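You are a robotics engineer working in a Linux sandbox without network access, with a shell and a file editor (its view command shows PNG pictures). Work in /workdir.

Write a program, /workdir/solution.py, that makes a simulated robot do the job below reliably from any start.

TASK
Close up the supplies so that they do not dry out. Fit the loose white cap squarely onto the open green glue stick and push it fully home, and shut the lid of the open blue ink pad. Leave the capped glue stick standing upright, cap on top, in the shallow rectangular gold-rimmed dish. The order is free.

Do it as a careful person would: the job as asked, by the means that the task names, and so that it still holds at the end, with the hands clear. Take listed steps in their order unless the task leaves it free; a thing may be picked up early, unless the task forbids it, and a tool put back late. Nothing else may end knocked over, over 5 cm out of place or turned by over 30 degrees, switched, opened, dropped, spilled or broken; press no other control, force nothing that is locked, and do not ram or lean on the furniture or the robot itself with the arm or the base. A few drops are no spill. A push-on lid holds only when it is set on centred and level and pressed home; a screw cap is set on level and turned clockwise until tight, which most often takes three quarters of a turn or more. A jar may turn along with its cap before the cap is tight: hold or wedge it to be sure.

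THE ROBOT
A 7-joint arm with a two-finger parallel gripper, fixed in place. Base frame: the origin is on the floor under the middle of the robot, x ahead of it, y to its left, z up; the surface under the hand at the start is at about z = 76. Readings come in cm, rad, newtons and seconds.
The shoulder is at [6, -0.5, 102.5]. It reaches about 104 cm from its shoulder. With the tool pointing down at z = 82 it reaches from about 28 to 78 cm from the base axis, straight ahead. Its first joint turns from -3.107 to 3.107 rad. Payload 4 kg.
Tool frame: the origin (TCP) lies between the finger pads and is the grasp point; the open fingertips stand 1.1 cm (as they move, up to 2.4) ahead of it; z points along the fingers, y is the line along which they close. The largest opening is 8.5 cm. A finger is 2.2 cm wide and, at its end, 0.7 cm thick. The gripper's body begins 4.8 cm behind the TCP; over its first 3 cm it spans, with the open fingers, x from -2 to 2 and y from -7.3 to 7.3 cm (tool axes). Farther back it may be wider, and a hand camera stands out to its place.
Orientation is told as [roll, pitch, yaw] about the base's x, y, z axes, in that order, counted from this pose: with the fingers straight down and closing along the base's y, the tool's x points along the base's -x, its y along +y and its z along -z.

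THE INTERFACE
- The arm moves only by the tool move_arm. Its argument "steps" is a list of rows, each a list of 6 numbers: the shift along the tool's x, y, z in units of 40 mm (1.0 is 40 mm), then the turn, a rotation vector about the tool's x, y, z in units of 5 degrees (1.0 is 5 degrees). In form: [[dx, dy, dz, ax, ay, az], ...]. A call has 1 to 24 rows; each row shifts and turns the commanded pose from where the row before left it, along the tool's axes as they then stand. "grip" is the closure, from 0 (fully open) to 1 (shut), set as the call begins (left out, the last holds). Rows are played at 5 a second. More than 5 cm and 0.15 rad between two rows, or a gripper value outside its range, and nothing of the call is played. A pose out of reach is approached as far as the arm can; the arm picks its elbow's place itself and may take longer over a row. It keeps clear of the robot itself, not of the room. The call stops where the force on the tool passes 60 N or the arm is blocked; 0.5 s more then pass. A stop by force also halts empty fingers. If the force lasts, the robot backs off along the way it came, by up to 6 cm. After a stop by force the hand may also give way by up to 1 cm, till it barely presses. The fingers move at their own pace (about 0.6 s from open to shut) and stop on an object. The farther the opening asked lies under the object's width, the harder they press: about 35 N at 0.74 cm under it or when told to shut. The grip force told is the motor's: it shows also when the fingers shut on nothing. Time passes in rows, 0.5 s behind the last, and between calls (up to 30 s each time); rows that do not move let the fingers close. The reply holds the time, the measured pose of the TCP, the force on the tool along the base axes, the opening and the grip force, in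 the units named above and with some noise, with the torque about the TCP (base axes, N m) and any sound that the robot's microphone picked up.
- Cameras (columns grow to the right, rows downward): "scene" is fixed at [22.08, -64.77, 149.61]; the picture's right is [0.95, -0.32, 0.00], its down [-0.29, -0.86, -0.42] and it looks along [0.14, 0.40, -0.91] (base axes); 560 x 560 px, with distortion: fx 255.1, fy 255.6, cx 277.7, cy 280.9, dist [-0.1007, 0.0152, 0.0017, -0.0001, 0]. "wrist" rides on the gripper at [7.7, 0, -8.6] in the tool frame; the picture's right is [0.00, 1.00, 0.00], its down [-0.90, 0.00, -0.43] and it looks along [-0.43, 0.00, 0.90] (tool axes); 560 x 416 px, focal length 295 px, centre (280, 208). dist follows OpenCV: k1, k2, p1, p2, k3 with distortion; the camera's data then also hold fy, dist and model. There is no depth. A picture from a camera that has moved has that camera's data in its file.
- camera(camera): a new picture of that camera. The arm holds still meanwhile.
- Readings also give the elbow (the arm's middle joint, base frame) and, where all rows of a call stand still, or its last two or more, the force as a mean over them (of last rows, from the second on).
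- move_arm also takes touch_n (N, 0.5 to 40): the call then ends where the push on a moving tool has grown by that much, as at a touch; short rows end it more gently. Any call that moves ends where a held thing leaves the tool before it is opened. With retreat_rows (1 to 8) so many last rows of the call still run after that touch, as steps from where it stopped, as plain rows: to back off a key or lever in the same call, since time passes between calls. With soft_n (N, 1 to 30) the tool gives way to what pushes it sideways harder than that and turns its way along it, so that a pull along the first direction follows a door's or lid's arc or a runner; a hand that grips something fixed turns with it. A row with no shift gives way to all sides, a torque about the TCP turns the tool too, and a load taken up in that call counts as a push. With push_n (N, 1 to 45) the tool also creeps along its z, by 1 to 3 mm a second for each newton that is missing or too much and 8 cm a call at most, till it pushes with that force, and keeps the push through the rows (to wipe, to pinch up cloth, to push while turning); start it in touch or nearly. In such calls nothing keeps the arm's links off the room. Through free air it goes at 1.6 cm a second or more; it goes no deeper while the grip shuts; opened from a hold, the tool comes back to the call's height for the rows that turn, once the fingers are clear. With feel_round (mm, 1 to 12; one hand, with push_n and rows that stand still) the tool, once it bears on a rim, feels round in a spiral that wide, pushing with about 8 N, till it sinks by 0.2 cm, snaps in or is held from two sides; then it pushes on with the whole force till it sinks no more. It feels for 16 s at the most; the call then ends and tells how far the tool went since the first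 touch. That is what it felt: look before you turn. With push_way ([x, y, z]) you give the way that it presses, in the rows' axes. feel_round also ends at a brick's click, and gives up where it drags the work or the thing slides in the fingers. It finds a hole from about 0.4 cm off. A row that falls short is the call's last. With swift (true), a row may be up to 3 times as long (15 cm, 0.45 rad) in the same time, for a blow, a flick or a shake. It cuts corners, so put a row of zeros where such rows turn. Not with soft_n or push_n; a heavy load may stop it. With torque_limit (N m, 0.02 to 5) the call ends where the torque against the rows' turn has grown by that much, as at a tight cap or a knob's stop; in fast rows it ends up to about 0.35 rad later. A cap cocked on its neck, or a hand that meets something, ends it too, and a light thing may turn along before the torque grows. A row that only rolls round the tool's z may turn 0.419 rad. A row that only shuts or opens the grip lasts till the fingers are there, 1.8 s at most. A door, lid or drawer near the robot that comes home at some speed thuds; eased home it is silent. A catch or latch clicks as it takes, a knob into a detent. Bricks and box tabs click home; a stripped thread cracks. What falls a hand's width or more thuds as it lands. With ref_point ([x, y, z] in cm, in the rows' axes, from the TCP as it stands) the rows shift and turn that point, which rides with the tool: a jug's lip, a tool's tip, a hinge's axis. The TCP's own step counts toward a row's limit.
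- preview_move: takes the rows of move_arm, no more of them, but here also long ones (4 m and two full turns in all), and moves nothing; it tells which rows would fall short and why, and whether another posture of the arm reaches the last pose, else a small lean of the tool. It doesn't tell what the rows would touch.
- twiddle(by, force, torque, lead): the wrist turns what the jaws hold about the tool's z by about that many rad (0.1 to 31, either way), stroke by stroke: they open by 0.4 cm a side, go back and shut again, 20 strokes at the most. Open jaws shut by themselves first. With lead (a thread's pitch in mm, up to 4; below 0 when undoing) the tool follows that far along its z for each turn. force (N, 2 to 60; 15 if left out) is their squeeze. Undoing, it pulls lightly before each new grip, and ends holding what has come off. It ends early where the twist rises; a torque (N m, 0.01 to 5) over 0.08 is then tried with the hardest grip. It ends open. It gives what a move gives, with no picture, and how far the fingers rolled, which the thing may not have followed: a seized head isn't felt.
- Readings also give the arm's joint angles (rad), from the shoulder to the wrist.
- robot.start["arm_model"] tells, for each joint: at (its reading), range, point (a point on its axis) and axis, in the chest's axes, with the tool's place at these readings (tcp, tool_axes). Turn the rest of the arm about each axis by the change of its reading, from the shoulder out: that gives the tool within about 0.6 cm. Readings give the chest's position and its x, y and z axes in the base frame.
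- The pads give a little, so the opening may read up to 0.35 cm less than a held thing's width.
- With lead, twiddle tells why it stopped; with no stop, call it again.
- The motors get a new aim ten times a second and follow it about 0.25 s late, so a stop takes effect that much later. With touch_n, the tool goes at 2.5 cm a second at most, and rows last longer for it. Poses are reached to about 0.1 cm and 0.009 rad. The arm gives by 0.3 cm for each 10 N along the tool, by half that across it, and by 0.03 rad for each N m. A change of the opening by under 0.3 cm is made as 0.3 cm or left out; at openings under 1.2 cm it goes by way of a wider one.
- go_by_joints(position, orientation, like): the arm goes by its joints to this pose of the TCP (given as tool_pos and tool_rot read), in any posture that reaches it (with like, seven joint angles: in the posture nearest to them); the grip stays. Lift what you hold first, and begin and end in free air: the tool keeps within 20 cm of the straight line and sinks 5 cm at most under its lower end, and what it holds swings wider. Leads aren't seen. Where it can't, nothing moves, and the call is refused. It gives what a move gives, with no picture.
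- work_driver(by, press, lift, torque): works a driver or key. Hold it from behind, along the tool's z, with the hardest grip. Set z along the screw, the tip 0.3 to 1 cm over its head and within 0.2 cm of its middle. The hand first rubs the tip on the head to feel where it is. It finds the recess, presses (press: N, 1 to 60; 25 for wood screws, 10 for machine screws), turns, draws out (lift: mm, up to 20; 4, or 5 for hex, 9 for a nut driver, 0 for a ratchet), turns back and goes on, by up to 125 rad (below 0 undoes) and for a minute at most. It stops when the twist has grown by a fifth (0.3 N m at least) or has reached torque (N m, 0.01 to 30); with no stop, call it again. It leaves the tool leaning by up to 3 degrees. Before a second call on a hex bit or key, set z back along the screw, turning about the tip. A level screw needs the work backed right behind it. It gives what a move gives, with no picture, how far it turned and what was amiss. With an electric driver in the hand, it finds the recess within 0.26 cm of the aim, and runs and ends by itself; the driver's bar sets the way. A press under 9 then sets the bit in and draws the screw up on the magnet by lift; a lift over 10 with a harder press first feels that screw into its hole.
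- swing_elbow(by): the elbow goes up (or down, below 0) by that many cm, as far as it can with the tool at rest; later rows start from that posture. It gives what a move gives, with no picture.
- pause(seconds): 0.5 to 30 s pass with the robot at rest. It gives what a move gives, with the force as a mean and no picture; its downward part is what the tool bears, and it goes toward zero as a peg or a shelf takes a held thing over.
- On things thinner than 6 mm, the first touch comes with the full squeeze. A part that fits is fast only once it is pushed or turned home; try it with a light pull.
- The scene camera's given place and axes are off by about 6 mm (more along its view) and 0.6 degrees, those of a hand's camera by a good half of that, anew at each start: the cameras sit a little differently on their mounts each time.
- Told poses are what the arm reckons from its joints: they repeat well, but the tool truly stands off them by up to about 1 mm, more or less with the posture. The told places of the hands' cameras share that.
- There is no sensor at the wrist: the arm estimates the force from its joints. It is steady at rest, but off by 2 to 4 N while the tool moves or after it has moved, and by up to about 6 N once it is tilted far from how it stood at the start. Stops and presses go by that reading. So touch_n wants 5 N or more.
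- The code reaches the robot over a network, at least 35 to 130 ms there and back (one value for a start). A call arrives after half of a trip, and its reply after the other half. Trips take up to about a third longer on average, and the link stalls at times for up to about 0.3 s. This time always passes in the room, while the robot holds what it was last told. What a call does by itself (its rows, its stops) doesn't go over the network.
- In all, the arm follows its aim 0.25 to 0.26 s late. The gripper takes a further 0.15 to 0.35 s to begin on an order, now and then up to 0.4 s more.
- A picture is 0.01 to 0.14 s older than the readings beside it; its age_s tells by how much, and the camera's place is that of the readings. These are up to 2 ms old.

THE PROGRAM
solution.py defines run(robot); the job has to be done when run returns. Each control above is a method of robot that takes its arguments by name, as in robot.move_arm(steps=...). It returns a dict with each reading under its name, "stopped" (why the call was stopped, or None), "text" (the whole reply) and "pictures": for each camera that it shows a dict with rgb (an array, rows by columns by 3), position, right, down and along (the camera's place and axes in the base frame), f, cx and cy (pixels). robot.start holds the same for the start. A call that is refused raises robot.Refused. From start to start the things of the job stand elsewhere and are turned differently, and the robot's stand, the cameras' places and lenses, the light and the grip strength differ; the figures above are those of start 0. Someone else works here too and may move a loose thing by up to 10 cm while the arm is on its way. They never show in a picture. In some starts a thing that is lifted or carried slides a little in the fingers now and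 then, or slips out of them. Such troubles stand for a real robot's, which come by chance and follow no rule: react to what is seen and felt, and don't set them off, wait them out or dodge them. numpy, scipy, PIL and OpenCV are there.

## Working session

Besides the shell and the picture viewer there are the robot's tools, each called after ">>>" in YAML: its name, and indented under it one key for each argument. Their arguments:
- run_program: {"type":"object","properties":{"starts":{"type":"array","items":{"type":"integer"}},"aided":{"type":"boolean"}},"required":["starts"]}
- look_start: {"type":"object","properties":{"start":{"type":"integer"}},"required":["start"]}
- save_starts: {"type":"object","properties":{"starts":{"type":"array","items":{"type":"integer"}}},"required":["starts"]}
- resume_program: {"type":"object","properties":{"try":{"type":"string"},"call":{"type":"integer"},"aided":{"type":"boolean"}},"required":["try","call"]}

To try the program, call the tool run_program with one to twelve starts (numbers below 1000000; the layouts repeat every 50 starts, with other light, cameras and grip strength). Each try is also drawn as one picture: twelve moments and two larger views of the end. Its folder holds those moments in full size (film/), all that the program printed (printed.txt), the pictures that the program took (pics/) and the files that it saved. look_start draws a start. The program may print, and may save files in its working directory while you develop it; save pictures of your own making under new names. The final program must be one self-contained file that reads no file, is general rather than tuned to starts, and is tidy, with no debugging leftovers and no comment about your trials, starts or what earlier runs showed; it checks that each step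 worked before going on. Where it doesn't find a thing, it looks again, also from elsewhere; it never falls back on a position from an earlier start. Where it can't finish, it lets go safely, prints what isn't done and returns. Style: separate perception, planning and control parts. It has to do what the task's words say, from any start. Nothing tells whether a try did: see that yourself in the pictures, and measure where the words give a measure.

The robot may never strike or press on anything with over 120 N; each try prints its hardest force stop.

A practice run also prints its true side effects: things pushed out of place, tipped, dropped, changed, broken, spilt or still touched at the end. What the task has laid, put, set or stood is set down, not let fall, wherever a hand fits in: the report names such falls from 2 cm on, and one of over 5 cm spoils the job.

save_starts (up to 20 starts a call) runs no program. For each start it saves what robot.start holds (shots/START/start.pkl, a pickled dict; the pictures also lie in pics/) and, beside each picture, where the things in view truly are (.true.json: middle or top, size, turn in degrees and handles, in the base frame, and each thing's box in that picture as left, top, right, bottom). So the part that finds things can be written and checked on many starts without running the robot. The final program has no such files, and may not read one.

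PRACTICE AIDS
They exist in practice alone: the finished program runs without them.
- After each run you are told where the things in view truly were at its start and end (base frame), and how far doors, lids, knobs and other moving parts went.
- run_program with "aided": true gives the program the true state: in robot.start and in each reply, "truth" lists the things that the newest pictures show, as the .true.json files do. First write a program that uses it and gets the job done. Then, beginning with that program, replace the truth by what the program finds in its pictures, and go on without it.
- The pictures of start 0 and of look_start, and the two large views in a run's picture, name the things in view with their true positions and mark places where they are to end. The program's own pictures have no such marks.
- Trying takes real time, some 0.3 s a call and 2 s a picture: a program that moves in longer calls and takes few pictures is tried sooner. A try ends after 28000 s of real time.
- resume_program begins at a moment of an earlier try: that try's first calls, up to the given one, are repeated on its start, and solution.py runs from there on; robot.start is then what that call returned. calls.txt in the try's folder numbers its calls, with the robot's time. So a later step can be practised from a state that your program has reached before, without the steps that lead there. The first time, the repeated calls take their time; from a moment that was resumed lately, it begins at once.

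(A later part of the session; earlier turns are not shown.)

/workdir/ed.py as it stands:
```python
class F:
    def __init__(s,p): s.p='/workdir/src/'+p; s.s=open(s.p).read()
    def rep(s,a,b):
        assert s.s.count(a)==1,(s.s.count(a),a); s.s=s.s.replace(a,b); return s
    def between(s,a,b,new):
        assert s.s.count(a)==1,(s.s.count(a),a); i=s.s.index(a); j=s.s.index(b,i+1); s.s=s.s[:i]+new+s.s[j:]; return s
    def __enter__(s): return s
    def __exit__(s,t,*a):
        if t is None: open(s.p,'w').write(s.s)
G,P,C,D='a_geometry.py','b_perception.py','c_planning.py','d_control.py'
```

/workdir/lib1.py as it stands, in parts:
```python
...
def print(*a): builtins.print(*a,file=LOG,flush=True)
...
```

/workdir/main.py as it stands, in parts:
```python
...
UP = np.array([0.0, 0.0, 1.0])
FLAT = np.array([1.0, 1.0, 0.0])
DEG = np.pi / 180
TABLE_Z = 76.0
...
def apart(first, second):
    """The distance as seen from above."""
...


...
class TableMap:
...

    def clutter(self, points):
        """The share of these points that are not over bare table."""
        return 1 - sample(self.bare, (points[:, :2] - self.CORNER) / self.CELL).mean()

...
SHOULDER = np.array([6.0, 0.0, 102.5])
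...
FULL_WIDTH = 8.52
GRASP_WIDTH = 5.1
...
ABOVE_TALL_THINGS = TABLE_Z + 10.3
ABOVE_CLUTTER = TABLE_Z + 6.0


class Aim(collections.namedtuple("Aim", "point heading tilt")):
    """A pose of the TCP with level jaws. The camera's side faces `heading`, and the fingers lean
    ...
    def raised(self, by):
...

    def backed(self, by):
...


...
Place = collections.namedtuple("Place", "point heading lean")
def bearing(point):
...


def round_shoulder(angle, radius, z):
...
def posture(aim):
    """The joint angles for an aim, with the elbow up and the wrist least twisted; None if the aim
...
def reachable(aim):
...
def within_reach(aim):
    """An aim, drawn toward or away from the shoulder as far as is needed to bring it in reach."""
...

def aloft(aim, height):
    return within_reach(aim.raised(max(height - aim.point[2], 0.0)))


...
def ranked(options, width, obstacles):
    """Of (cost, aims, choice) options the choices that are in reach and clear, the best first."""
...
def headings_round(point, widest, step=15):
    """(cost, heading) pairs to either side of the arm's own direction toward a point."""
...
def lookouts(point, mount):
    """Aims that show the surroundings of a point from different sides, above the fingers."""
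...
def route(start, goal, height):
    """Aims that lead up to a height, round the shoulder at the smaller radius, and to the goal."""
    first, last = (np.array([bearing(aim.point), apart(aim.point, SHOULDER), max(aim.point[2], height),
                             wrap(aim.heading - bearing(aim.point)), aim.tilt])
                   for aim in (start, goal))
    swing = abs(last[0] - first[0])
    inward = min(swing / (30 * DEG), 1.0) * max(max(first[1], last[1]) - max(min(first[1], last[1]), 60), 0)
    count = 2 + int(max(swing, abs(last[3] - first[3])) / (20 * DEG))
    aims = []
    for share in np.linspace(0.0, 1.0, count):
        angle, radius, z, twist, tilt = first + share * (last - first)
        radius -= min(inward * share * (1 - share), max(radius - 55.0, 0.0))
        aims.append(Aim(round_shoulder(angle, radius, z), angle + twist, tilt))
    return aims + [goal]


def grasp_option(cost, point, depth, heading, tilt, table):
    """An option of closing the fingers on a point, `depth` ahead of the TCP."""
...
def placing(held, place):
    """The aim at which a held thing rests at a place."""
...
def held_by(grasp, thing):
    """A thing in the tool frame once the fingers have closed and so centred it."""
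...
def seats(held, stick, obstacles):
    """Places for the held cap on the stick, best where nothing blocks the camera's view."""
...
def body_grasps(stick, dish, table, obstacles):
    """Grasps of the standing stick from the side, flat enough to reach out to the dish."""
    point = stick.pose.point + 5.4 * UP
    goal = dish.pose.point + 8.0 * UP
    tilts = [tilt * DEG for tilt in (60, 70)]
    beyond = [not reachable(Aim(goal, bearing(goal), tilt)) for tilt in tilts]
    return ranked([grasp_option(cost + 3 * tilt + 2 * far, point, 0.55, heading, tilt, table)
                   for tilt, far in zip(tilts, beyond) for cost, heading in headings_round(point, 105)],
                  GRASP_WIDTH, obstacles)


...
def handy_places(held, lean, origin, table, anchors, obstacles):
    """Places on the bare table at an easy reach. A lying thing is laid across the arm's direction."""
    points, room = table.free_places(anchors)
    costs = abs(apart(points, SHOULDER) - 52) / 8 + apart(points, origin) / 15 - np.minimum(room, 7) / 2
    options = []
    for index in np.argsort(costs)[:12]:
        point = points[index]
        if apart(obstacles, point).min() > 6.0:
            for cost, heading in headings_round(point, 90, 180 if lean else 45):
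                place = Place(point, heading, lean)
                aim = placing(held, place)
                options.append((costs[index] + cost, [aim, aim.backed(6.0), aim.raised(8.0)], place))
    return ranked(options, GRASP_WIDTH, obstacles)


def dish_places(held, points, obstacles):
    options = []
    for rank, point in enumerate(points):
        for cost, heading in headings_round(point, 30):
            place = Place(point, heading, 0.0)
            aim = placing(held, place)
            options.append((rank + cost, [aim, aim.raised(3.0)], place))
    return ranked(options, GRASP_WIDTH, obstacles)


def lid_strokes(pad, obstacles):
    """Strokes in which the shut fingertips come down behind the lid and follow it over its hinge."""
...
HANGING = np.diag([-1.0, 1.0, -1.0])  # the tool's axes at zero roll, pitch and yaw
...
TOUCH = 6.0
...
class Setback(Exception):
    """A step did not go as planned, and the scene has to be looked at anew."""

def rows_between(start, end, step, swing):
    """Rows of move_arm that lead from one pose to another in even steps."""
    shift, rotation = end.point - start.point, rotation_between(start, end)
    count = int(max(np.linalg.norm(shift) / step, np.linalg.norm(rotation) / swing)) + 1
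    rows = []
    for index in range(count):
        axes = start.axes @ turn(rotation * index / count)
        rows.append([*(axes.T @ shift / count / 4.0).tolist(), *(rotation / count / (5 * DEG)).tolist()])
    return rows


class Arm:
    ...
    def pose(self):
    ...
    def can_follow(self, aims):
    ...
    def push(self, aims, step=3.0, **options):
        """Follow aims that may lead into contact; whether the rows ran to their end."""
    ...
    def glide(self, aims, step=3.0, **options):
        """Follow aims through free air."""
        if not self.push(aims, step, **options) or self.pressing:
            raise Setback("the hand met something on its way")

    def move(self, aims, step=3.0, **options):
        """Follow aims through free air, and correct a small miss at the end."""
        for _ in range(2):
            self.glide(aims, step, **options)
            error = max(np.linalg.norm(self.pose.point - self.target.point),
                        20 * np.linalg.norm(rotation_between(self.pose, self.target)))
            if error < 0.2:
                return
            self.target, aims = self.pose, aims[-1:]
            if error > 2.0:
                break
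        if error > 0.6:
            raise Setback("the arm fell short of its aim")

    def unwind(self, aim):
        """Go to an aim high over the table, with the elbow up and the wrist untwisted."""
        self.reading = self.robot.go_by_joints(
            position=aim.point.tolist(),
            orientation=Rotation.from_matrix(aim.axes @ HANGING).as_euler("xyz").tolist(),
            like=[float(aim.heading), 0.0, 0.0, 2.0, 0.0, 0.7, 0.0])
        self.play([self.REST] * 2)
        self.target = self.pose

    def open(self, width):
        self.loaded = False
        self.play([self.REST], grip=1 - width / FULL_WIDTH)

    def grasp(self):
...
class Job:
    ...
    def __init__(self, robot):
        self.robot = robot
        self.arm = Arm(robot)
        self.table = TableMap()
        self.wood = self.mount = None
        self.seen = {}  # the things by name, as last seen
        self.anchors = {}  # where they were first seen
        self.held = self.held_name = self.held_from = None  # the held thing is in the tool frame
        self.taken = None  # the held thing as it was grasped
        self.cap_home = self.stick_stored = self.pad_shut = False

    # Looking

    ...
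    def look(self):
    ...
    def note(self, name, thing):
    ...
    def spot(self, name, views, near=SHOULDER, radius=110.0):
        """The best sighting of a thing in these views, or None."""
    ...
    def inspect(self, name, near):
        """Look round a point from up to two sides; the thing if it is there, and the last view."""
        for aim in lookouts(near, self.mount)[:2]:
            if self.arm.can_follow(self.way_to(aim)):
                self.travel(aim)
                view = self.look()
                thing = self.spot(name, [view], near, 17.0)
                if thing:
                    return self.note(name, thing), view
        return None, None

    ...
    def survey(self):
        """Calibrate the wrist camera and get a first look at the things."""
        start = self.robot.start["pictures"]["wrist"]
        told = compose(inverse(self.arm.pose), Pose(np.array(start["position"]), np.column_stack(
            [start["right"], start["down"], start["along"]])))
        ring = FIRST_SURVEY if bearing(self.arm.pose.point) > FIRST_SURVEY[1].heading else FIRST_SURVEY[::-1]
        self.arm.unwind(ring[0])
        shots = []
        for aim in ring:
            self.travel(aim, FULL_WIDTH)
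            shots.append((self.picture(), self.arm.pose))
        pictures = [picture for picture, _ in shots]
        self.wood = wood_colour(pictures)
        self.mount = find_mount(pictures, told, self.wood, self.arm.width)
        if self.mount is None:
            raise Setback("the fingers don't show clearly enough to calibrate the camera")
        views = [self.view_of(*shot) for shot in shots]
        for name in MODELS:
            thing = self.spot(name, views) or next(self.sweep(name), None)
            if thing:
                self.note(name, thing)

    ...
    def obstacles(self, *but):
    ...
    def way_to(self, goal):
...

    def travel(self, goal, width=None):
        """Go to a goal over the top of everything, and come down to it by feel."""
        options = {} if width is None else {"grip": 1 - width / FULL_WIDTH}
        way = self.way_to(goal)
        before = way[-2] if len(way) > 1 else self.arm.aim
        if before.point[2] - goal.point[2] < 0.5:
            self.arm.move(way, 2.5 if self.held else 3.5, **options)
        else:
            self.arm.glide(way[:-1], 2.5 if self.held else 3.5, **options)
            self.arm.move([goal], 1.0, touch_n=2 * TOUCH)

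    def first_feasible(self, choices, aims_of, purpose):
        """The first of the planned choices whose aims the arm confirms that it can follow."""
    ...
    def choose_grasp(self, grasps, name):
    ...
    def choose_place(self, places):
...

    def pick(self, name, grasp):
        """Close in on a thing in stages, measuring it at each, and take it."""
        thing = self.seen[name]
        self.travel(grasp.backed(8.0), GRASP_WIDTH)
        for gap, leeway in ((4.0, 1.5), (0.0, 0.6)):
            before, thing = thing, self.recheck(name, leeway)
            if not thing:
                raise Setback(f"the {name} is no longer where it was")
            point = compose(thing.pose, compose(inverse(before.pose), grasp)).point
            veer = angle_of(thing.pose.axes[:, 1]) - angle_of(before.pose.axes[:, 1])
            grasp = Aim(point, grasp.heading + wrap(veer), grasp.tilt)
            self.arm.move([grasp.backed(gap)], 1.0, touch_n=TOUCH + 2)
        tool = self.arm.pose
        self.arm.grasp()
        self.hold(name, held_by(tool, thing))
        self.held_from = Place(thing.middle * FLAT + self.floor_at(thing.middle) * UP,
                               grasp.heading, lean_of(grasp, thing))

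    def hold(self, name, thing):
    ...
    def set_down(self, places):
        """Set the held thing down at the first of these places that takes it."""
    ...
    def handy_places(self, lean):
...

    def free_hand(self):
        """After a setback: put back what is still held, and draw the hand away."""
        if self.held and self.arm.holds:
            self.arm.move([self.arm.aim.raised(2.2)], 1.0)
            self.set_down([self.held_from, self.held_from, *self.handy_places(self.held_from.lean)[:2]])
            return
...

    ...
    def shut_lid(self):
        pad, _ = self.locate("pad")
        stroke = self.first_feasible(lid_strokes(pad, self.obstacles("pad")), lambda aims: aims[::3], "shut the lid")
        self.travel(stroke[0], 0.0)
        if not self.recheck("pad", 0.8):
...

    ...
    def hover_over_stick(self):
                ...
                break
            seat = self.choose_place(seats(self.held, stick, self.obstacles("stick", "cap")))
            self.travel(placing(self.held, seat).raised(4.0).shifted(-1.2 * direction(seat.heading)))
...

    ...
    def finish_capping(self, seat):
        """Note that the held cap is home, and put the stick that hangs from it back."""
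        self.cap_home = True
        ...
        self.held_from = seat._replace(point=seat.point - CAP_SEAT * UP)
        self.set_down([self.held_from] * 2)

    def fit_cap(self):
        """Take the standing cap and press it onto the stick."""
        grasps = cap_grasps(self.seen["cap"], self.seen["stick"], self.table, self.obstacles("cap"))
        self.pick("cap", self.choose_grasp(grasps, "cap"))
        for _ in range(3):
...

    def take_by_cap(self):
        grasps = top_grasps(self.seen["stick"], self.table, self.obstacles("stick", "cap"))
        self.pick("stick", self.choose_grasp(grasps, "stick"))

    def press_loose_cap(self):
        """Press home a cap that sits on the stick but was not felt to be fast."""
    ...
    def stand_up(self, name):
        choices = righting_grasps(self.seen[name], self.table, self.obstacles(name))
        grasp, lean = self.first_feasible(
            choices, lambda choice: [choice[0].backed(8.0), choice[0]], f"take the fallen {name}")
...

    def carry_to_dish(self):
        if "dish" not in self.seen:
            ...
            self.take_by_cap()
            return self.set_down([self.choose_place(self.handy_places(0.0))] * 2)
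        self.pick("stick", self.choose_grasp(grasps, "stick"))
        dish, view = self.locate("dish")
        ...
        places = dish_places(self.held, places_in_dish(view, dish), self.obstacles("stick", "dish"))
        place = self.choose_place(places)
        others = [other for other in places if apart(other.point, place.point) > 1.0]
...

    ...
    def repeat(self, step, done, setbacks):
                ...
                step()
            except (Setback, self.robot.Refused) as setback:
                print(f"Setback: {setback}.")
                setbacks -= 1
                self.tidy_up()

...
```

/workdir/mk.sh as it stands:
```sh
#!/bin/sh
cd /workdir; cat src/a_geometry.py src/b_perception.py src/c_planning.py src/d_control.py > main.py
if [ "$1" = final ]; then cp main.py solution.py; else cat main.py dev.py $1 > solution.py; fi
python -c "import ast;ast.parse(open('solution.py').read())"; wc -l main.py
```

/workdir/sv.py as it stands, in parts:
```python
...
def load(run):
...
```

```bash
cd /workdir && export OMP_NUM_THREADS=1 && ls shots/0 shots/0/pics && cat > y.py <<'E'
from sv import *
import json
np.set_printoptions(suppress=True,precision=1)
for k in range(50):
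    T={}
    for f in glob.glob('shots/%d/pics/*.true.json'%k):
        d=json.load(open(f)); d=d if isinstance(d,list) else d.get('things',d)
        for t in d: T[t['name']]=t
    st=pickle.load(open('shots/%d/start.pkl'%k,'rb'))
    if k==0:
        for n,t in T.items(): print(n,{a:b for a,b in t.items() if a not in('name','box')})
    o=[]
    for n in ('glue stick','glue stick cap','blue ink pad','gold-rimmed dish'):
        if n in T:
            c=np.array(T[n].get('centre')); o.append('r%4.1f b%4.0f'%(apart(c,SHOULDER),bearing(c)/DEG))
        else: o.append('-')
    c=np.array(T['glue stick']['centre']); p=c*FLAT+(76+5.4)*UP
    ok=[(t,s) for t in (60,70) for s in (0,15,30,45) if all(reachable(a) for a in grasp_option(0,p,.55,bearing(p)+s*DEG,t*DEG,None)[1])]
    print(k,st['tool_pos'][2],o,ok[:1])
E
python y.py
```

```text
shots/0:
pics
start.pkl

shots/0/pics:
000_scene.json
000_scene.png
000_scene.true.json
000_wrist.json
000_wrist.png
000_wrist.true.json
glue stick {'centre': [65.4, -24.7, 80.1], 'size': [2.5, 2.5, 8.3], 'yaw': -111.0, 'tilt': 0, 'foot_top_z': [76.0, 84.3]}
blue ink pad lid {'centre': [64.6, -41.5, 80.5], 'handles': [[63.5, -42.6, 84.4]], 'moves': 'turns', 'axis': [0.71, -0.71, 0.0], 'pivot': [65.9, -40.2, 77.0], 'now': 110.1, 'shut_open': [0.0, 150.0]}
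gold-rimmed dish {'centre': [35.2, -85.9, 77.1], 'size': [15.8, 11.2, 1.8], 'yaw': 135.0, 'tilt': 0, 'foot_top_z': [76.2, 78.0]}
glue stick cap {'centre': [55.9, -30.4, 77.3], 'size': [2.7, 2.6, 2.7], 'yaw': 135.0, 'tilt': 0, 'foot_top_z': [76.0, 78.7]}
white chipboard tag {'centre': [26.9, -35.4, 76.1], 'size': [7.0, 10.0, 0.2], 'yaw': 126.0, 'tilt': 0, 'foot_top_z': [76.0, 76.1]}
red marker {'centre': [48.8, -44.4, 76.8], 'size': [1.4, 1.4, 12.2], 'yaw': 121.0, 'tilt': 89, 'foot_top_z': [75.8, 77.7]}
0 106.98 ['r64.3 b -23', 'r58.4 b -31', '-', 'r90.7 b -71'] [(60, 0)]
1 107.33 ['r32.3 b  32', 'r57.9 b  18', '-', 'r87.4 b -24'] []
2 108.21 ['r52.9 b  13', 'r57.9 b  18', '-', 'r87.4 b -24'] [(60, 30)]
3 111.76 ['r42.4 b -23', 'r58.4 b -31', '-', 'r90.7 b -71'] []
4 110.58 ['r26.9 b   4', 'r57.9 b  18', '-', 'r87.4 b -24'] []
5 110.46 ['r43.4 b  38', '-', '-', 'r87.4 b -24'] []
6 106.15 ['r53.9 b -23', 'r58.4 b -31', '-', 'r90.7 b -71'] [(60, 30)]
7 102.97 ['r34.9 b  11', 'r57.9 b  18', '-', 'r87.4 b -24'] []
8 107.94 ['r48.1 b  12', 'r57.9 b  18', '-', 'r87.4 b -24'] []
9 103.66 ['r56.5 b  39', 'r57.9 b  18', 'r72.4 b  18', 'r87.4 b -24'] [(60, 30)]
10 108.97 ['r28.3 b  29', 'r57.9 b  18', '-', 'r87.4 b -24'] []
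11 102.28 ['r48.4 b -28', 'r57.4 b -36', '-', 'r95.4 b -76'] []
12 103.47 ['r43.1 b   3', '-', '-', 'r87.4 b -24'] []
13 102.32 ['r54.9 b  11', 'r57.9 b  18', '-', 'r87.4 b -24'] [(60, 30)]
14 112.03 ['r39.1 b  17', 'r57.9 b  18', '-', 'r87.4 b -24'] []
15 111.83 ['r44.1 b -20', '-', '-', 'r92.5 b -73'] []
16 109.71 ['r45.5 b -14', '-', '-', 'r90.7 b -71'] []
17 103.69 ['r49.8 b  30', 'r57.9 b  18', '-', 'r87.4 b -24'] [(60, 30)]
18 102.76 ['r42.3 b  20', '-', '-', 'r87.4 b -24'] []
19 112.43 ['r28.5 b  22', '-', '-', 'r87.4 b -24'] []
20 109.03 ['r55.7 b -40', 'r58.4 b -31', '-', 'r90.7 b -71'] [(60, 30)]
21 105.82 ['r69.3 b -40', 'r62.4 b -37', '-', 'r97.5 b -73'] [(60, 0)]
22 102.22 ['r41.6 b  24', 'r57.9 b  18', '-', 'r87.4 b -24'] []
23 112.27 ['r41.6 b -16', 'r58.4 b -31', '-', 'r90.7 b -71'] []
24 112.22 ['r42.9 b -28', 'r58.4 b -31', '-', 'r90.7 b -71'] []
25 109.15 ['r52.1 b  20', '-', '-', 'r88.9 b -27'] [(60, 30)]
26 103.62 ['r52.4 b  36', 'r57.9 b  18', 'r72.4 b  18', 'r87.4 b -24'] [(60, 30)]
27 111.87 ['r54.0 b  29', '-', '-', 'r87.4 b -24'] [(60, 30)]
28 108.59 ['r50.2 b  29', 'r57.9 b  18', '-', 'r87.4 b -24'] [(60, 30)]
29 103.31 ['r45.8 b -18', 'r58.4 b -31', '-', 'r90.7 b -71'] []
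30 112.15 ['r34.2 b  15', '-', '-', 'r87.4 b -24'] []
31 106.68 ['r37.1 b  22', 'r57.9 b  18', '-', 'r87.4 b -24'] []
32 106.97 ['r53.1 b   5', '-', '-', 'r87.4 b -24'] [(60, 30)]
33 110.4 ['r37.7 b  13', '-', '-', 'r87.4 b -24'] []
34 108.25 ['r33.8 b  35', '-', '-', 'r87.4 b -24'] []
35 111.51 ['r39.8 b -39', 'r58.4 b -31', '-', 'r90.7 b -71'] []
36 112.56 ['r47.0 b -16', 'r58.4 b -31', '-', 'r90.7 b -71'] []
37 102.11 ['r40.5 b -43', '-', '-', 'r90.7 b -71'] []
38 104.58 ['r43.0 b -48', 'r58.4 b -31', '-', 'r90.7 b -71'] []
39 109.98 ['r29.1 b  10', 'r57.9 b  18', '-', 'r87.4 b -24'] []
40 102.13 ['r34.5 b -49', 'r58.4 b -31', '-', 'r90.7 b -71'] []
41 111.05 ['r72.4 b -24', 'r58.4 b -31', '-', 'r90.7 b -71'] [(60, 0)]
42 104.95 ['r54.0 b -23', 'r58.4 b -31', '-', 'r90.7 b -71'] [(60, 30)]
43 112.59 ['r47.8 b  37', 'r57.9 b  18', '-', 'r87.4 b -24'] []
44 103.6 ['r30.7 b   2', '-', '-', 'r87.4 b -24'] []
45 106.34 ['r53.9 b  34', 'r57.9 b  18', '-', 'r87.4 b -24'] [(60, 30)]
46 108.4 ['r39.6 b   5', '-', '-', 'r87.4 b -24'] []
47 104.03 ['r59.5 b -15', 'r58.4 b -31', '-', 'r90.7 b -71'] [(60, 15)]
48 109.29 ['r40.9 b  33', 'r57.9 b  18', 'r72.4 b  18', 'r87.4 b -24'] []
49 102.04 ['r61.6 b -25', '-', '-', 'r90.7 b -71'] [(60, 0)]
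```

```bash
cd /workdir && export OMP_NUM_THREADS=1 && cat > y.py <<'E'
from sv import *
import json,collections
np.set_printoptions(suppress=True,precision=1)
A=collections.defaultdict(list)
for k in range(50):
    T={}
    for f in glob.glob('shots/%d/pics/*.true.json'%k):
        d=json.load(open(f)); d=d if isinstance(d,list) else d.get('things',d)
        for t in d: T[t['name']]=t
    for n,t in T.items():
        c=np.array(t['centre']); A[n].append((k,apart(c,SHOULDER),bearing(c)/DEG,(t.get('foot_top_z') or [0,0])[1],t.get('size')))
for n,v in A.items():
    print(n,len(v),'r %.0f-%.0f'%(min(x[1] for x in v),max(x[1] for x in v)),'b %.0f..%.0f'%(min(x[2] for x in v),max(x[2] for x in v)),'top',max(x[3] for x in v),v[0][4])
E
python y.py; ls runs/016_start21 runs/016_start21/film | head -40
```

```text
glue stick 50 r 27-72 b -49..39 top 84.3 [2.5, 2.5, 8.3]
blue ink pad lid 50 r 71-76 b -40..13 top 0 None
gold-rimmed dish 50 r 87-97 b -76..-24 top 78.0 [15.8, 11.2, 1.8]
glue stick cap 34 r 57-62 b -37..18 top 78.7 [2.7, 2.6, 2.7]
white chipboard tag 37 r 38-41 b -59..-9 top 76.1 [7.0, 10.0, 0.2]
red marker 22 r 60-62 b -46..3 top 77.7 [1.4, 1.4, 12.2]
brown chipboard tag 32 r 48-51 b -57..-7 top 76.1 [7.0, 10.0, 0.2]
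memories stamp 30 r 43-46 b -74..-25 top 79.0 [6.6, 3.0, 3.0]
hello stamp 27 r 52-55 b -69..-20 top 79.0 [6.6, 3.0, 3.0]
crepe glue eraser 30 r 31-35 b -79..-29 top 77.1 [5.0, 5.0, 1.1]
red marker cap 24 r 59-61 b -51..-2 top 77.9 [1.7, 1.9, 3.7]
pencil 19 r 63-66 b -65..-17 top 76.8 [17.2, 0.8, 0.8]
red ink pad lid 21 r 45-49 b -89..-42 top 0 None
red ink pad 20 r 45-49 b -90..-42 top 77.4 [10.4, 7.4, 1.4]
gold button 9 r 69-73 b -55..-2 top 77.3 [1.9, 1.9, 0.3]
spray cleaner trigger 7 r 59-63 b -112..-67 top 0 None
daylight lamp switch rocker 6 r 68-73 b -109..-64 top 0 None
spray cleaner 9 r 59-64 b -109..-64 top 103.0 [11.1, 5.8, 27.0]
clear charm box 1 r 74-74 b -53..-53 top 79.0 [7.6, 10.0, 2.8]
blue ink pad 3 r 72-72 b 18..18 top 77.4 [10.4, 7.4, 1.4]
bottom left embellishment cabinet drawer 2 r 54-59 b -127..-83 top 0 None
felt wiping block 5 r 67-71 b -100..-54 top 78.8 [9.0, 5.0, 2.8]
middle middle embellishment cabinet drawer 1 r 54-54 b -94..-94 top 0 None
top middle embellishment cabinet drawer 1 r 54-54 b -94..-94 top 0 None
ball-tipped scoring stylus 5 r 71-75 b -78..-31 top 76.9 [0.9, 1.0, 12.9]
small white bowl 3 r 73-73 b -46..-46 top 80.3 [11.2, 10.9, 4.3]
middle left embellishment cabinet drawer 2 r 59-59 b -127..-127 top 0 None
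runs/016_start21:
calls.txt
film
film.png
log.txt
pics
printed.txt
shots.pkl
solution.py

runs/016_start21/film:
00_0s.png
01_14s.png
02_55s.png
03_70s.png
04_82s.png
05_95s.png
06_106s.png
07_119s.png
08_134s.png
09_149s.png
10_173s.png
11_191s.png
```

View /workdir/shots/4/pics/000_scene.png

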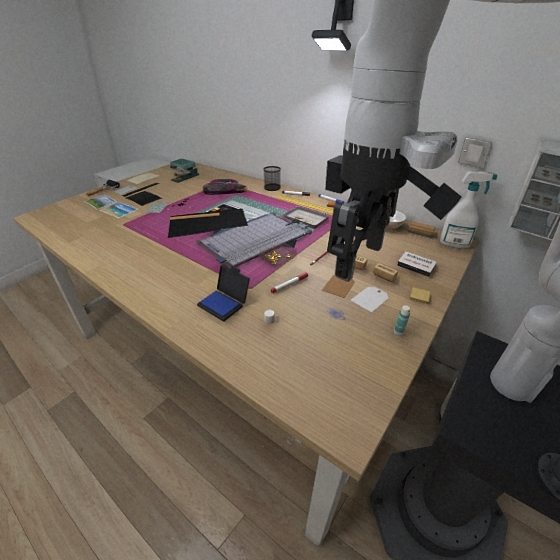

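```bash
cd /workdir && export OMP_NUM_THREADS=1 && cat > e.py <<'E'
from ed import *
with F(C) as f:
    f.rep('''ABOVE_CLUTTER = TABLE_Z + 6.0
''','''ABOVE_CLUTTER = TABLE_Z + 6.0
FREE_AIR = TABLE_Z + 22.0
SIDE_GRASP_RADIUS = 58.0  # nearer to the shoulder, the arm can't fold enough for a flat grasp
''')
    f.rep('''def aloft(aim, height):
    return within_reach(aim.raised(max(height - aim.point[2], 0.0)))
''','''def aloft(aim):
    return within_reach(aim.raised(max(FREE_AIR - aim.point[2], 0.0)))
''')
    f.rep('''        aims.append(Aim(round_shoulder(angle, radius, z), angle + twist, tilt))
''','''        aims.append(within_reach(Aim(round_shoulder(angle, radius, z), angle + twist, tilt)))
''')
    f.rep('''for tilt, far in zip(tilts, beyond) for cost, heading in headings_round(point, 105)],''','''for tilt, far in zip(tilts, beyond) for cost, heading in headings_round(point, 45)],''')
    f.between('''    costs = abs(apart(points, SHOULDER) - 52)''','''def dish_places''','''    costs = (abs(apart(points, SHOULDER) - SIDE_GRASP_RADIUS - 3) / 2 + apart(points, origin) / 15
             - np.minimum(room, 7) / 2)
    options = []
    for index in np.argsort(costs)[:20]:
        point = points[index]
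        if apart(obstacles, point).min() > 5.0:
            for cost, heading in headings_round(point, 90, 180 if lean else 30):
                place = Place(point, heading, lean)
                aim = placing(held, place)
                options.append((costs[index] + cost, [aim, aim.backed(6.0), aim.raised(8.0)], place))
    return ranked(options, GRASP_WIDTH, obstacles)


''')
with F(P) as f:
    f.rep('''    def clutter(self, points):''','''    def vacate(self, point):
        self.bare[apart(self.points, point) < 3.5] = 1.0

    def clutter(self, points):''')
with F(D) as f:
    f.rep('''def rows_between(''','''class Blocked(Setback):
    """The hand did not get to where it was sent."""


def rows_between(''')
    f.rep('raise Setback("the hand met something on its way")','raise Blocked("the hand met something on its way")')
    f.rep('raise Setback("the arm fell short of its aim")','raise Blocked("the arm fell short of its aim")')
    f.between('''    def unwind(self, aim):''','''    def open(self''','''    def swing_to(self, aim):
        """Go by the joints to an aim in free air, ending with the elbow up and the wrist untwisted."""
        if not reachable(aim):
            raise Blocked("the aim is out of reach")
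        self.reading = self.robot.go_by_joints(
            position=aim.point.tolist(), like=np.array(posture(aim)).tolist(),
            orientation=Rotation.from_matrix(aim.axes @ HANGING).as_euler("xyz").tolist())
        self.target = self.pose
        self.push([])

''')
    f.rep('''        self.cap_home = self.stick_stored = self.pad_shut = False
''','''        self.cap_home = self.stick_stored = self.pad_shut = False
        self.blocks = 0  # how often the present step has been blocked
''')
    f.between('''        for aim in lookouts(near, self.mount)[:2]:
            if self.arm.can_follow''','''        return None, None''','''        for aim in lookouts(near, self.mount)[:2]:
            self.travel(aim)
            view = self.look()
            thing = self.spot(name, [view], near, 17.0)
            if thing:
                return self.note(name, thing), view
''')
    f.rep('self.arm.unwind(ring[0])','self.arm.swing_to(ring[0])')
    f.between('''    def travel(self, goal, width=None):''','''    def pick(self''','''    def travel(self, goal, width=None, untwist=False):
        """Go to a goal over the top of everything, and come down to it by feel."""
        options = {} if width is None else {"grip": 1 - width / FULL_WIDTH}
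        step = 2.5 if self.held else 3.5
        if untwist or not self.arm.can_follow(self.way_to(goal)):
            if self.arm.pose.point[2] < FREE_AIR - 1.0:
                self.arm.glide(self.way_to(aloft(self.arm.aim)), step)
            self.arm.swing_to(aloft(goal))
        way = self.way_to(goal)
        before = way[-2] if len(way) > 1 else self.arm.aim
        if before.point[2] - goal.point[2] < 0.5:
            self.arm.move(way, step, **options)
        else:
            self.arm.glide(way[:-1], step, **options)
            self.arm.move([goal], 1.0, touch_n=2 * TOUCH)

    def choose(self, choices, purpose):
        """The best of the planned choices, or another one if the hand has been blocked."""
        if not choices:
            raise Setback(f"there is no clear way to {purpose}")
        return choices[3 * self.blocks % len(choices)]

''')
    f.rep('self.travel(grasp.backed(8.0), GRASP_WIDTH)','self.travel(grasp.backed(8.0), GRASP_WIDTH, untwist=True)')
    f.rep('''        self.hold(name, held_by(tool, thing))
''','''        self.hold(name, held_by(tool, thing))
        self.table.vacate(thing.middle)
''')
    f.rep('''    def free_hand(self):''','''    def set_down_handily(self, lean):
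        self.set_down([self.choose(self.handy_places(lean), f"set the {self.held_name} down")] * 2)

    def free_hand(self):''')
    f.rep('''        stroke = self.first_feasible(lid_strokes(pad, self.obstacles("pad")), lambda aims: aims[::3], "shut the lid")
        self.travel(stroke[0], 0.0)''','''        stroke = self.choose(lid_strokes(pad, self.obstacles("pad")), "shut the lid")
        self.travel(stroke[0], 0.0, untwist=True)''')
    f.rep('''self.choose_place(seats(self.held, stick, self.obstacles("stick", "cap")))''','''self.choose(seats(self.held, stick, self.obstacles("stick", "cap")), "fit the cap")''')
    f.rep('''        """Note that the held cap is home, and put the stick that hangs from it back."""''','''        """Note that the held cap is home, and stand the stick where a side grasp is possible."""''')
    f.rep('''        self.set_down([self.held_from] * 2)

    def fit_cap''','''        if apart(seat.point, SHOULDER) > SIDE_GRASP_RADIUS:
            self.set_down([self.held_from] * 2)
        else:
            self.set_down_handily(0.0)

    def fit_cap''')
    f.rep('self.choose_grasp(grasps, "cap")','self.choose(grasps, "take the cap")')
    f.rep('''        self.pick("stick", self.choose_grasp(grasps, "stick"))

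    def press_loose''','''        self.pick("stick", self.choose(grasps, "take the stick"))

    def press_loose''')
    f.between('''        grasp, lean = self.first_feasible(''','''    def carry_to_dish''','''        grasp, lean = self.choose(choices, f"take the fallen {name}")
        self.pick(name, grasp)
        self.set_down_handily(lean)

''')
    f.rep('''            return self.set_down([self.choose_place(self.handy_places(0.0))] * 2)
        self.pick("stick", self.choose_grasp(grasps, "stick"))''','''            return self.set_down_handily(0.0)
        self.pick("stick", self.choose(grasps, "take the stick"))''')
    f.rep('place = self.choose_place(places)','place = self.choose(places, "stand the stick in the dish")')
    f.rep('''                step()
            except (Setback, self.robot.Refused) as setback:
                print(f"Setback: {setback}.")
''','''                step()
                self.blocks = 0
            except (Setback, self.robot.Refused) as setback:
                print(f"Setback: {setback}.")
                self.blocks += isinstance(setback, (Blocked, self.robot.Refused))
''')
E
python e.py && ./mk.sh && grep -n "first_feasible\|choose_place\|choose_grasp\|unwind" main.py
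```

```text
1394 main.py
```

>>> run_program:
  starts: [4,40,41,49,43,24]
  aided: true

```text
start 4: the program ran to its end; ended at 231 s after 108 calls; force stops 0; side effects: none; picture: runs/018_start4/film.png
truly, at the start (base frame, cm): glue stick middle [32.8, 2.1, 80.1], turned 17.0 degrees; blue ink pad lid middle [75.0, 16.3, 80.5], turned to 110.1 degrees (shut 0.0, open 150.0); gold-rimmed dish middle [85.7, -35.9, 77.1], turned 180.0 degrees; glue stick cap middle [61.0, 18.0, 77.3], turned 180.0 degrees
truly, at the end (base frame, cm): glue stick middle [86.2, -37.4, 80.8], turned 3.0 degrees; blue ink pad lid middle [75.1, 22.1, 77.6], turned to -0.0 degrees (shut 0.0, open 150.0); gold-rimmed dish middle [85.7, -35.9, 77.1], turned 180.0 degrees; ball-tipped scoring stylus middle [67.1, -36.0, 76.4], turned 68.0 degrees; pencil middle [66.0, -18.0, 76.4], turned -92.0 degrees; glue stick cap middle [86.2, -37.4, 84.6], turned 153.0 degrees; camper card middle [81.7, -24.7, 76.6], its own corners [[85.8, -19.8, 76.5], [78.2, -19.3, 76.7], [77.6, -29.5, 76.5], [85.1, -30.0, 76.4]], 100% lying open; card with little trees middle [82.2, -25.4, 76.5], its own corners [[86.1, -20.3, 76.4], [78.5, -20.3, 76.6], [78.4, -30.4, 76.3], [86.0, -30.5, 76.3]], 100% lying open; peach striped card middle [83.1, -25.2, 76.3], its own corners [[86.8, -20.0, 76.3], [79.3, -20.1, 76.6], [79.4, -30.3, 76.3], [86.9, -30.2, 76.3]], 100% lying open; gold diamond charm middle [83.8, -33.2, 76.8], turned -155.0 degrees; width stop middle [86.4, -27.3, 78.0], slid to 0.0 (shut 0.0, open 9.0); hello stamp middle [55.0, -18.0, 77.5], turned -176.0 degrees; black offcut middle [81.9, -15.6, 76.6], its own corners [[84.7, -10.7, 76.4], [76.4, -14.5,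 76.3], [79.1, -20.5, 76.5], [87.4, -16.8, 76.5]], 100% lying open; gold aeroplane middle [87.8, -34.1, 76.8], turned -158.0 degrees; gold button middle [74.8, -8.7, 76.8], turned -61.0 degrees; clear charm box middle [77.2, -6.5, 77.6], turned 168.0 degrees
truly, parts that move: blue ink pad lid turns from 0 (shut) to 150 (open) degrees: 110.1 at the start, -0 to 110.1 on the way, -0 at the end; red ink pad lid turns from 0 (shut) to 150 (open) degrees: -0 at the start, -0 to -0 on the way, -0 at the end; spray cleaner trigger turns from 0 (shut) to 20 (open) degrees: -0 at the start, -0 to -0 on the way, -0 at the end; daylight lamp switch rocker turns from -7 (shut) to 7 (open) degrees: 7 at the start, 7 to 7 on the way, 7 at the end; top left embellishment cabinet drawer slides from 0 (shut) to 125 (open) mm: 0 at the start, 0 to 0 on the way, 0 at the end; middle left embellishment cabinet drawer slides from 0 (shut) to 125 (open) mm: 0 at the start, 0 to 0 on the way, 0 at the end; bottom left embellishment cabinet drawer slides from 0 (shut) to 125 (open) mm: 0 at the start, 0 to 0 on the way, 0 at the end; trimmer rail turns from 0 (shut) to 100 (open) degrees: -0 at the start, -0 to -0 on the way, -0 at the end
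Done.
t=231 calls=108 pics=25 cpu=58

start 40: the program ran to its end; ended at 217 s after 108 calls; force stops 0; side effects: none; picture: runs/018_start40/film.png
truly, at the start (base frame, cm): glue stick middle [28.5, -26.1, 80.1], turned -118.0 degrees; blue ink pad lid middle [64.6, -41.5, 80.5], turned to 110.1 degrees (shut 0.0, open 150.0); gold-rimmed dish middle [35.2, -85.9, 77.1], turned 135.0 degrees; white chipboard tag middle [26.9, -35.4, 76.1], turned 126.0 degrees; brown chipboard tag middle [33.9, -42.4, 76.1], turned 142.0 degrees; memories stamp middle [19.1, -44.5, 77.5], turned 130.0 degrees; red marker cap middle [44.2, -47.0, 76.8], turned 121.0 degrees; hello stamp middle [26.2, -51.6, 77.5], turned 139.0 degrees; red marker middle [48.8, -44.4, 76.8], turned 121.0 degrees; crepe glue eraser middle [12.7, -33.9, 76.5], turned 147.0 degrees; glue stick cap middle [55.9, -30.4, 77.3], turned 135.0 degrees; pencil middle [33.9, -59.4, 76.4], turned -137.0 degrees; gold button middle [51.8, -55.8, 76.8], turned 169.0 degrees; gold button middle [46.8, -59.0, 76.8], turned -106.0 degrees; red ink pad lid middle [6.5, -48.7, 77.6], turned to -0.0 degrees (shut 0.0, open 150.0); gold button middle [52.0, -57.0, 77.1], turned -72.0 degrees
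truly, at the end (base frame, cm): glue stick middle [34.6, -87.5, 80.8], turned -142.0 degrees; gold-rimmed dish middle [35.2, -85.9, 77.1], turned 135.0 degrees; ball-tipped scoring stylus middle [22.0, -72.9, 76.4], turned 23.0 degrees; pencil middle [33.9, -59.4, 76.4], turned -137.0 degrees; glue stick cap middle [34.6, -87.5, 84.6], turned 93.0 degrees; camper card middle [40.4, -75.2, 76.6], its own corners [[46.7, -74.7, 76.5], [41.7, -69.0, 76.7], [34.0, -75.7, 76.5], [39.0, -81.4, 76.4]], 100% lying open; card with little trees middle [40.2, -76.1, 76.5], its own corners [[46.5, -75.2, 76.4], [41.2, -69.8, 76.6], [33.9, -76.9, 76.3], [39.2, -82.4, 76.3]], 100% lying open; peach striped card middle [41.0, -76.6, 76.3], its own corners [[47.3, -75.6, 76.3], [41.8, -70.3, 76.6], [34.7, -77.5, 76.3], [40.1, -82.9, 76.3]], 100% lying open; gold diamond charm middle [35.8, -82.7, 76.8], turned 160.0 degrees; width stop middle [41.8, -80.4, 78.0], slid to 0.0 (shut 0.0, open 9.0); hello stamp middle [26.2, -51.6, 77.5], turned 139.0 degrees; black offcut middle [46.9, -69.0, 76.6], its own corners [[52.3, -67.5, 76.4], [43.8, -64.3, 76.3], [41.4, -70.4, 76.5], [50.0, -73.7, 76.5]], 100% lying open; gold aeroplane middle [38.0, -86.2, 76.8], turned 157.0 degrees; clear charm box middle [50.0, -59.1, 77.6], turned 123.0 degrees; gold button middle [50.0, -59.4, 76.8], turned -123.0 degrees; gold button middle [51.1, -61.1, 76.8], turned -140.0 degrees
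truly, parts that move: blue ink pad lid turns from 0 (shut) to 150 (open) degrees: 110.1 at the start, -0 to 110.1 on the way, -0 at the end; red ink pad lid turns from 0 (shut) to 150 (open) degrees: -0 at the start, -0 to -0 on the way, -0 at the end; width stop slides from 0 (shut) to 90 (open) mm: 0 at the start, 0 to 0 on the way, 0 at the end
Done.
t=217 calls=108 pics=25 cpu=48

start 41: the program ran to its end; ended at 196 s after 111 calls; force stops 0; side effects: glue stick tipped; picture: runs/018_start41/film.png
truly, at the start (base frame, cm): glue stick middle [72.3, -29.2, 80.1], turned -67.0 degrees; blue ink pad lid middle [64.6, -41.5, 80.5], turned to 110.1 degrees (shut 0.0, open 150.0); gold-rimmed dish middle [35.2, -85.9, 77.1], turned 135.0 degrees; glue stick cap middle [55.9, -30.4, 77.3], turned 135.0 degrees; white chipboard tag middle [26.9, -35.4, 76.1], turned 126.0 degrees; brown chipboard tag middle [33.9, -42.4, 76.1], turned 142.0 degrees; red marker middle [48.8, -44.4, 76.8], turned 121.0 degrees; red marker cap middle [44.2, -47.0, 76.8], turned 121.0 degrees; memories stamp middle [19.1, -44.5, 77.5], turned 130.0 degrees; crepe glue eraser middle [12.7, -33.9, 76.5], turned 147.0 degrees
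truly, at the end (base frame, cm): glue stick middle [66.7, -44.2, 78.4], turned -173.0 degrees; blue ink pad lid middle [68.8, -37.3, 77.6], turned to -0.0 degrees (shut 0.0, open 150.0); gold-rimmed dish middle [35.2, -85.9, 77.1], turned 135.0 degrees; red marker middle [48.8, -44.4, 76.8], turned 121.0 degrees; glue stick cap middle [68.8, -41.2, 79.5], turned 91.0 degrees; blue ink pad middle [68.7, -37.4, 76.7], turned 135.0 degrees; red marker cap middle [44.2, -47.0, 76.8], turned 121.0 degrees; brown chipboard tag middle [33.9, -42.4, 76.1], turned 142.0 degrees; gold button middle [51.8, -55.8, 76.8], turned 169.0 degrees; gold button middle [52.0, -57.0, 77.1], turned -72.0 degrees; gold button middle [52.7, -57.7, 77.4], turned -38.0 degrees; gold button middle [53.1, -57.4, 76.8], turned 152.0 degrees; gold button middle [51.1, -57.6, 76.8], turned -157.0 degrees; gold button middle [53.2, -58.7, 77.1], turned -89.0 degrees; gold button middle [54.2, -59.2, 76.8], turned 135.0 degrees; clear charm box middle [50.0, -59.1, 77.6], turned 123.0 degrees
truly, parts that move: blue ink pad lid turns from 0 (shut) to 150 (open) degrees: 110.1 at the start, -0 to 110.1 on the way, -0 at the end; red ink pad lid turns from 0 (shut) to 150 (open) degrees: -0 at the start, -0 to -0 on the way, -0 at the end; trimmer rail turns from 0 (shut) to 100 (open) degrees: -0 at the start, -0 to -0 on the way, -0 at the end; swing-out ruler turns from 0 (shut) to 90 (open) degrees: 0 at the start, 0 to 0 on the way, 0 at the end
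Setback: what was held has slipped out.
Setback: there is no clear way to take the fallen stick.
Setback: there is no clear way to take the fallen stick.
Setback: there is no clear way to take the fallen stick.
Setback: there is no clear way to take the fallen stick.
Setback: there is no clear way to take the fallen stick.
Setback: there is no clear way to take the fallen stick.
Setback: there is no clear way to take the fallen stick.
Not done: the glue stick does not stand in the dish.
t=196 calls=111 pics=27 cpu=50

start 49: the program ran to its end; ended at 211 s after 108 calls; force stops 0; side effects: none; picture: runs/018_start49/film.png
truly, at the start (base frame, cm): glue stick middle [61.8, -26.0, 80.1], turned 171.0 degrees; blue ink pad lid middle [64.6, -41.5, 80.5], turned to 110.1 degrees (shut 0.0, open 150.0); gold-rimmed dish middle [35.2, -85.9, 77.1], turned 135.0 degrees; red ink pad lid middle [6.5, -48.7, 77.6], turned to -0.0 degrees (shut 0.0, open 150.0); red ink pad middle [6.4, -48.8, 76.7], turned 135.0 degrees; memories stamp middle [19.1, -44.5, 77.5], turned 130.0 degrees; crepe glue eraser middle [12.7, -33.9, 76.5], turned 147.0 degrees; spray cleaner trigger middle [-18.2, -58.6, 98.5], turned to -0.0 degrees (shut 0.0, open 20.0); hello stamp middle [26.2, -51.6, 77.5], turned 139.0 degrees; spray cleaner middle [-14.8, -60.1, 89.5], turned -25.0 degrees; white chipboard tag middle [26.9, -35.4, 76.1], turned 126.0 degrees; brown chipboard tag middle [33.9, -42.4, 76.1], turned 142.0 degrees; middle left embellishment cabinet drawer middle [-29.2, -47.0, 100.8], slid to 0.0 (shut 0.0, open 12.5); felt wiping block middle [-6.4, -70.0, 77.4], turned 143.0 degrees; pencil middle [33.9, -59.4, 76.4], turned -137.0 degrees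; bottom left embellishment cabinet drawer middle [-29.2, -47.0, 93.0], slid to 0.0 (shut 0.0, open 12.5)
truly, at the end (base frame, cm): glue stick middle [34.2, -87.3, 80.8], turned 126.0 degrees; blue ink pad lid middle [68.7, -37.4, 77.6], turned to -0.0 degrees (shut 0.0, open 150.0); gold-rimmed dish middle [35.2, -85.9, 77.1], turned 135.0 degrees; ball-tipped scoring stylus middle [22.0, -72.9, 76.4], turned 23.0 degrees; glue stick cap middle [34.2, -87.3, 84.6], turned 172.0 degrees; pencil middle [33.9, -59.4, 76.4], turned -137.0 degrees; camper card middle [40.4, -75.2, 76.6], its own corners [[46.7, -74.7, 76.5], [41.7, -69.0, 76.7], [34.0, -75.7, 76.5], [39.0, -81.4, 76.4]], 100% lying open; card with little trees middle [40.2, -76.1, 76.5], its own corners [[46.5, -75.2, 76.4], [41.2, -69.8, 76.6], [33.9, -76.9, 76.3], [39.2, -82.4, 76.3]], 100% lying open; peach striped card middle [41.0, -76.6, 76.3], its own corners [[47.3, -75.6, 76.3], [41.8, -70.3, 76.6], [34.7, -77.5, 76.3], [40.1, -82.9, 76.3]], 100% lying open; gold diamond charm middle [35.8, -82.7, 76.8], turned 160.0 degrees; width stop middle [41.8, -80.4, 78.0], slid to 0.0 (shut 0.0, open 9.0); hello stamp middle [26.2, -51.6, 77.5], turned 139.0 degrees; black offcut middle [46.9, -69.0, 76.6], its own corners [[52.3, -67.5, 76.4], [43.8, -64.3, 76.3], [41.4, -70.4, 76.5], [50.0, -73.7, 76.5]], 100% lying open; gold aeroplane middle [38.0, -86.2, 76.8], turned 157.0 degrees; gold button middle [46.8, -59.0, 76.8], turned -106.0 degrees; clear charm box middle [50.0, -59.1, 77.6], turned 123.0 degrees
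truly, parts that move: blue ink pad lid turns from 0 (shut) to 150 (open) degrees: 110.1 at the start, -0 to 110.1 on the way, -0 at the end; red ink pad lid turns from 0 (shut) to 150 (open) degrees: -0 at the start, -0 to -0 on the way, -0 at the end; spray cleaner trigger turns from 0 (shut) to 20 (open) degrees: -0 at the start, -0 to -0 on the way, -0 at the end; middle left embellishment cabinet drawer slides from 0 (shut) to 125 (open) mm: 0 at the start, 0 to 0 on the way, 0 at the end; bottom left embellishment cabinet drawer slides from 0 (shut) to 125 (open) mm: 0 at the start, 0 to 0 on the way, 0 at the end; width stop slides from 0 (shut) to 90 (open) mm: 0 at the start, 0 to 0 on the way, 0 at the end
Done.
t=210 calls=108 pics=24 cpu=46

start 43: the program ran to its end; ended at 220 s after 107 calls; force stops 0; side effects: none; picture: runs/018_start43/film.png
truly, at the start (base frame, cm): glue stick middle [44.2, 28.7, 80.1], turned -7.0 degrees; blue ink pad lid middle [75.0, 16.3, 80.5], turned to 110.1 degrees (shut 0.0, open 150.0); gold-rimmed dish middle [85.7, -35.9, 77.1], turned 180.0 degrees; glue stick cap middle [61.0, 18.0, 77.3], turned 180.0 degrees
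truly, at the end (base frame, cm): glue stick middle [85.9, -37.0, 80.8], turned -52.0 degrees; blue ink pad lid middle [75.1, 22.1, 77.6], turned to -0.0 degrees (shut 0.0, open 150.0); gold-rimmed dish middle [85.7, -35.9, 77.1], turned 180.0 degrees; ball-tipped scoring stylus middle [67.1, -36.0, 76.4], turned 68.0 degrees; glue stick cap middle [85.9, -37.0, 84.6], turned 142.0 degrees; pencil middle [66.0, -18.0, 76.4], turned -92.0 degrees; camper card middle [81.7, -24.7, 76.6], its own corners [[85.8, -19.8, 76.5], [78.2, -19.3, 76.7], [77.6, -29.5, 76.5], [85.1, -30.0, 76.4]], 100% lying open; card with little trees middle [82.2, -25.4, 76.5], its own corners [[86.1, -20.3, 76.4], [78.5, -20.3, 76.6], [78.4, -30.4, 76.3], [86.0, -30.5, 76.3]], 100% lying open; peach striped card middle [83.1, -25.2, 76.3], its own corners [[86.8, -20.0, 76.3], [79.3, -20.1, 76.6], [79.4, -30.3, 76.3], [86.9, -30.2, 76.3]], 100% lying open; gold diamond charm middle [83.8, -33.2, 76.8], turned -155.0 degrees; width stop middle [86.4, -27.3, 78.0], slid to 0.0 (shut 0.0, open 9.0); hello stamp middle [55.0, -18.0, 77.5], turned -176.0 degrees; black offcut middle [81.9, -15.6, 76.6], its own corners [[84.7, -10.7, 76.4], [76.4, -14.5, 76.3], [79.1, -20.5, 76.5], [87.4, -16.8, 76.5]], 100% lying open; gold aeroplane middle [87.8, -34.1, 76.8], turned -158.0 degrees; gold button middle [74.8, -8.7, 76.8], turned -61.0 degrees; clear charm box middle [77.2, -6.5, 77.6], turned 168.0 degrees
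truly, parts that move: blue ink pad lid turns from 0 (shut) to 150 (open) degrees: 110.1 at the start, -0 to 110.1 on the way, -0 at the end; red ink pad lid turns from 0 (shut) to 150 (open) degrees: -0 at the start, -0 to -0 on the way, -0 at the end; spray cleaner trigger turns from 0 (shut) to 20 (open) degrees: -0 at the start, -0 to -0 on the way, -0 at the end; daylight lamp switch rocker turns from -7 (shut) to 7 (open) degrees: 7 at the start, 7 to 7 on the way, 7 at the end; top middle embellishment cabinet drawer slides from 0 (shut) to 125 (open) mm: 0 at the start, 0 to 0 on the way, 0 at the end; middle middle embellishment cabinet drawer slides from 0 (shut) to 125 (open) mm: 0 at the start, 0 to 0 on the way, 0 at the end; bottom left embellishment cabinet drawer slides from 0 (shut) to 125 (open) mm: 0 at the start, 0 to 0 on the way, 0 at the end; trimmer rail turns from 0 (shut) to 100 (open) degrees: -0 at the start, -0 to -0 on the way, -0 at the end
Done.
t=220 calls=107 pics=24 cpu=57

start 24: the program ran to its end; ended at 224 s after 109 calls; force stops 0; side effects: none; picture: runs/018_start24/film.png
truly, at the start (base frame, cm): glue stick middle [44.0, -19.9, 80.1], turned -178.0 degrees; blue ink pad lid middle [64.6, -41.5, 80.5], turned to 110.1 degrees (shut 0.0, open 150.0); gold-rimmed dish middle [35.2, -85.9, 77.1], turned 135.0 degrees; glue stick cap middle [55.9, -30.4, 77.3], turned 135.0 degrees; white chipboard tag middle [26.9, -35.4, 76.1], turned 126.0 degrees; brown chipboard tag middle [33.9, -42.4, 76.1], turned 142.0 degrees; red marker middle [48.8, -44.4, 76.8], turned 121.0 degrees
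truly, at the end (base frame, cm): glue stick middle [34.3, -87.0, 80.8], turned 140.0 degrees; blue ink pad lid middle [68.8, -37.5, 77.6], turned to -0.0 degrees (shut 0.0, open 150.0); gold-rimmed dish middle [35.2, -85.9, 77.1], turned 135.0 degrees; ball-tipped scoring stylus middle [22.0, -72.9, 76.4], turned 23.0 degrees; pencil middle [33.9, -59.4, 76.4], turned -137.0 degrees; glue stick cap middle [34.3, -87.0, 84.6], turned 97.0 degrees; camper card middle [40.4, -75.2, 76.6], its own corners [[46.7, -74.7, 76.5], [41.7, -69.0, 76.7], [34.0, -75.7, 76.5], [39.0, -81.4, 76.4]], 100% lying open; card with little trees middle [40.2, -76.1, 76.5], its own corners [[46.5, -75.2, 76.4], [41.2, -69.8, 76.6], [33.9, -76.9, 76.3], [39.2, -82.4, 76.3]], 100% lying open; peach striped card middle [41.0, -76.6, 76.3], its own corners [[47.3, -75.6, 76.3], [41.8, -70.3, 76.6], [34.7, -77.5, 76.3], [40.1, -82.9, 76.3]], 100% lying open; gold diamond charm middle [35.8, -82.7, 76.8], turned 160.0 degrees; width stop middle [41.8, -80.4, 78.0], slid to 0.0 (shut 0.0, open 9.0); hello stamp middle [26.2, -51.6, 77.5], turned 139.0 degrees; black offcut middle [46.9, -69.0, 76.6], its own corners [[52.3, -67.5, 76.4], [43.8, -64.3, 76.3], [41.4, -70.4, 76.5], [50.0, -73.7, 76.5]], 100% lying open; gold aeroplane middle [38.0, -86.2, 76.8], turned 157.0 degrees; clear charm box middle [50.0, -59.1, 77.6], turned 123.0 degrees; gold button middle [50.0, -59.4, 76.8], turned -123.0 degrees
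truly, parts that move: blue ink pad lid turns from 0 (shut) to 150 (open) degrees: 110.1 at the start, -0 to 110.1 on the way, -0 at the end; red ink pad lid turns from 0 (shut) to 150 (open) degrees: -0 at the start, -0 to -0 on the way, -0 at the end; width stop slides from 0 (shut) to 90 (open) mm: 0 at the start, 0 to 0 on the way, 0 at the end
Done.
t=224 calls=109 pics=24 cpu=52
```

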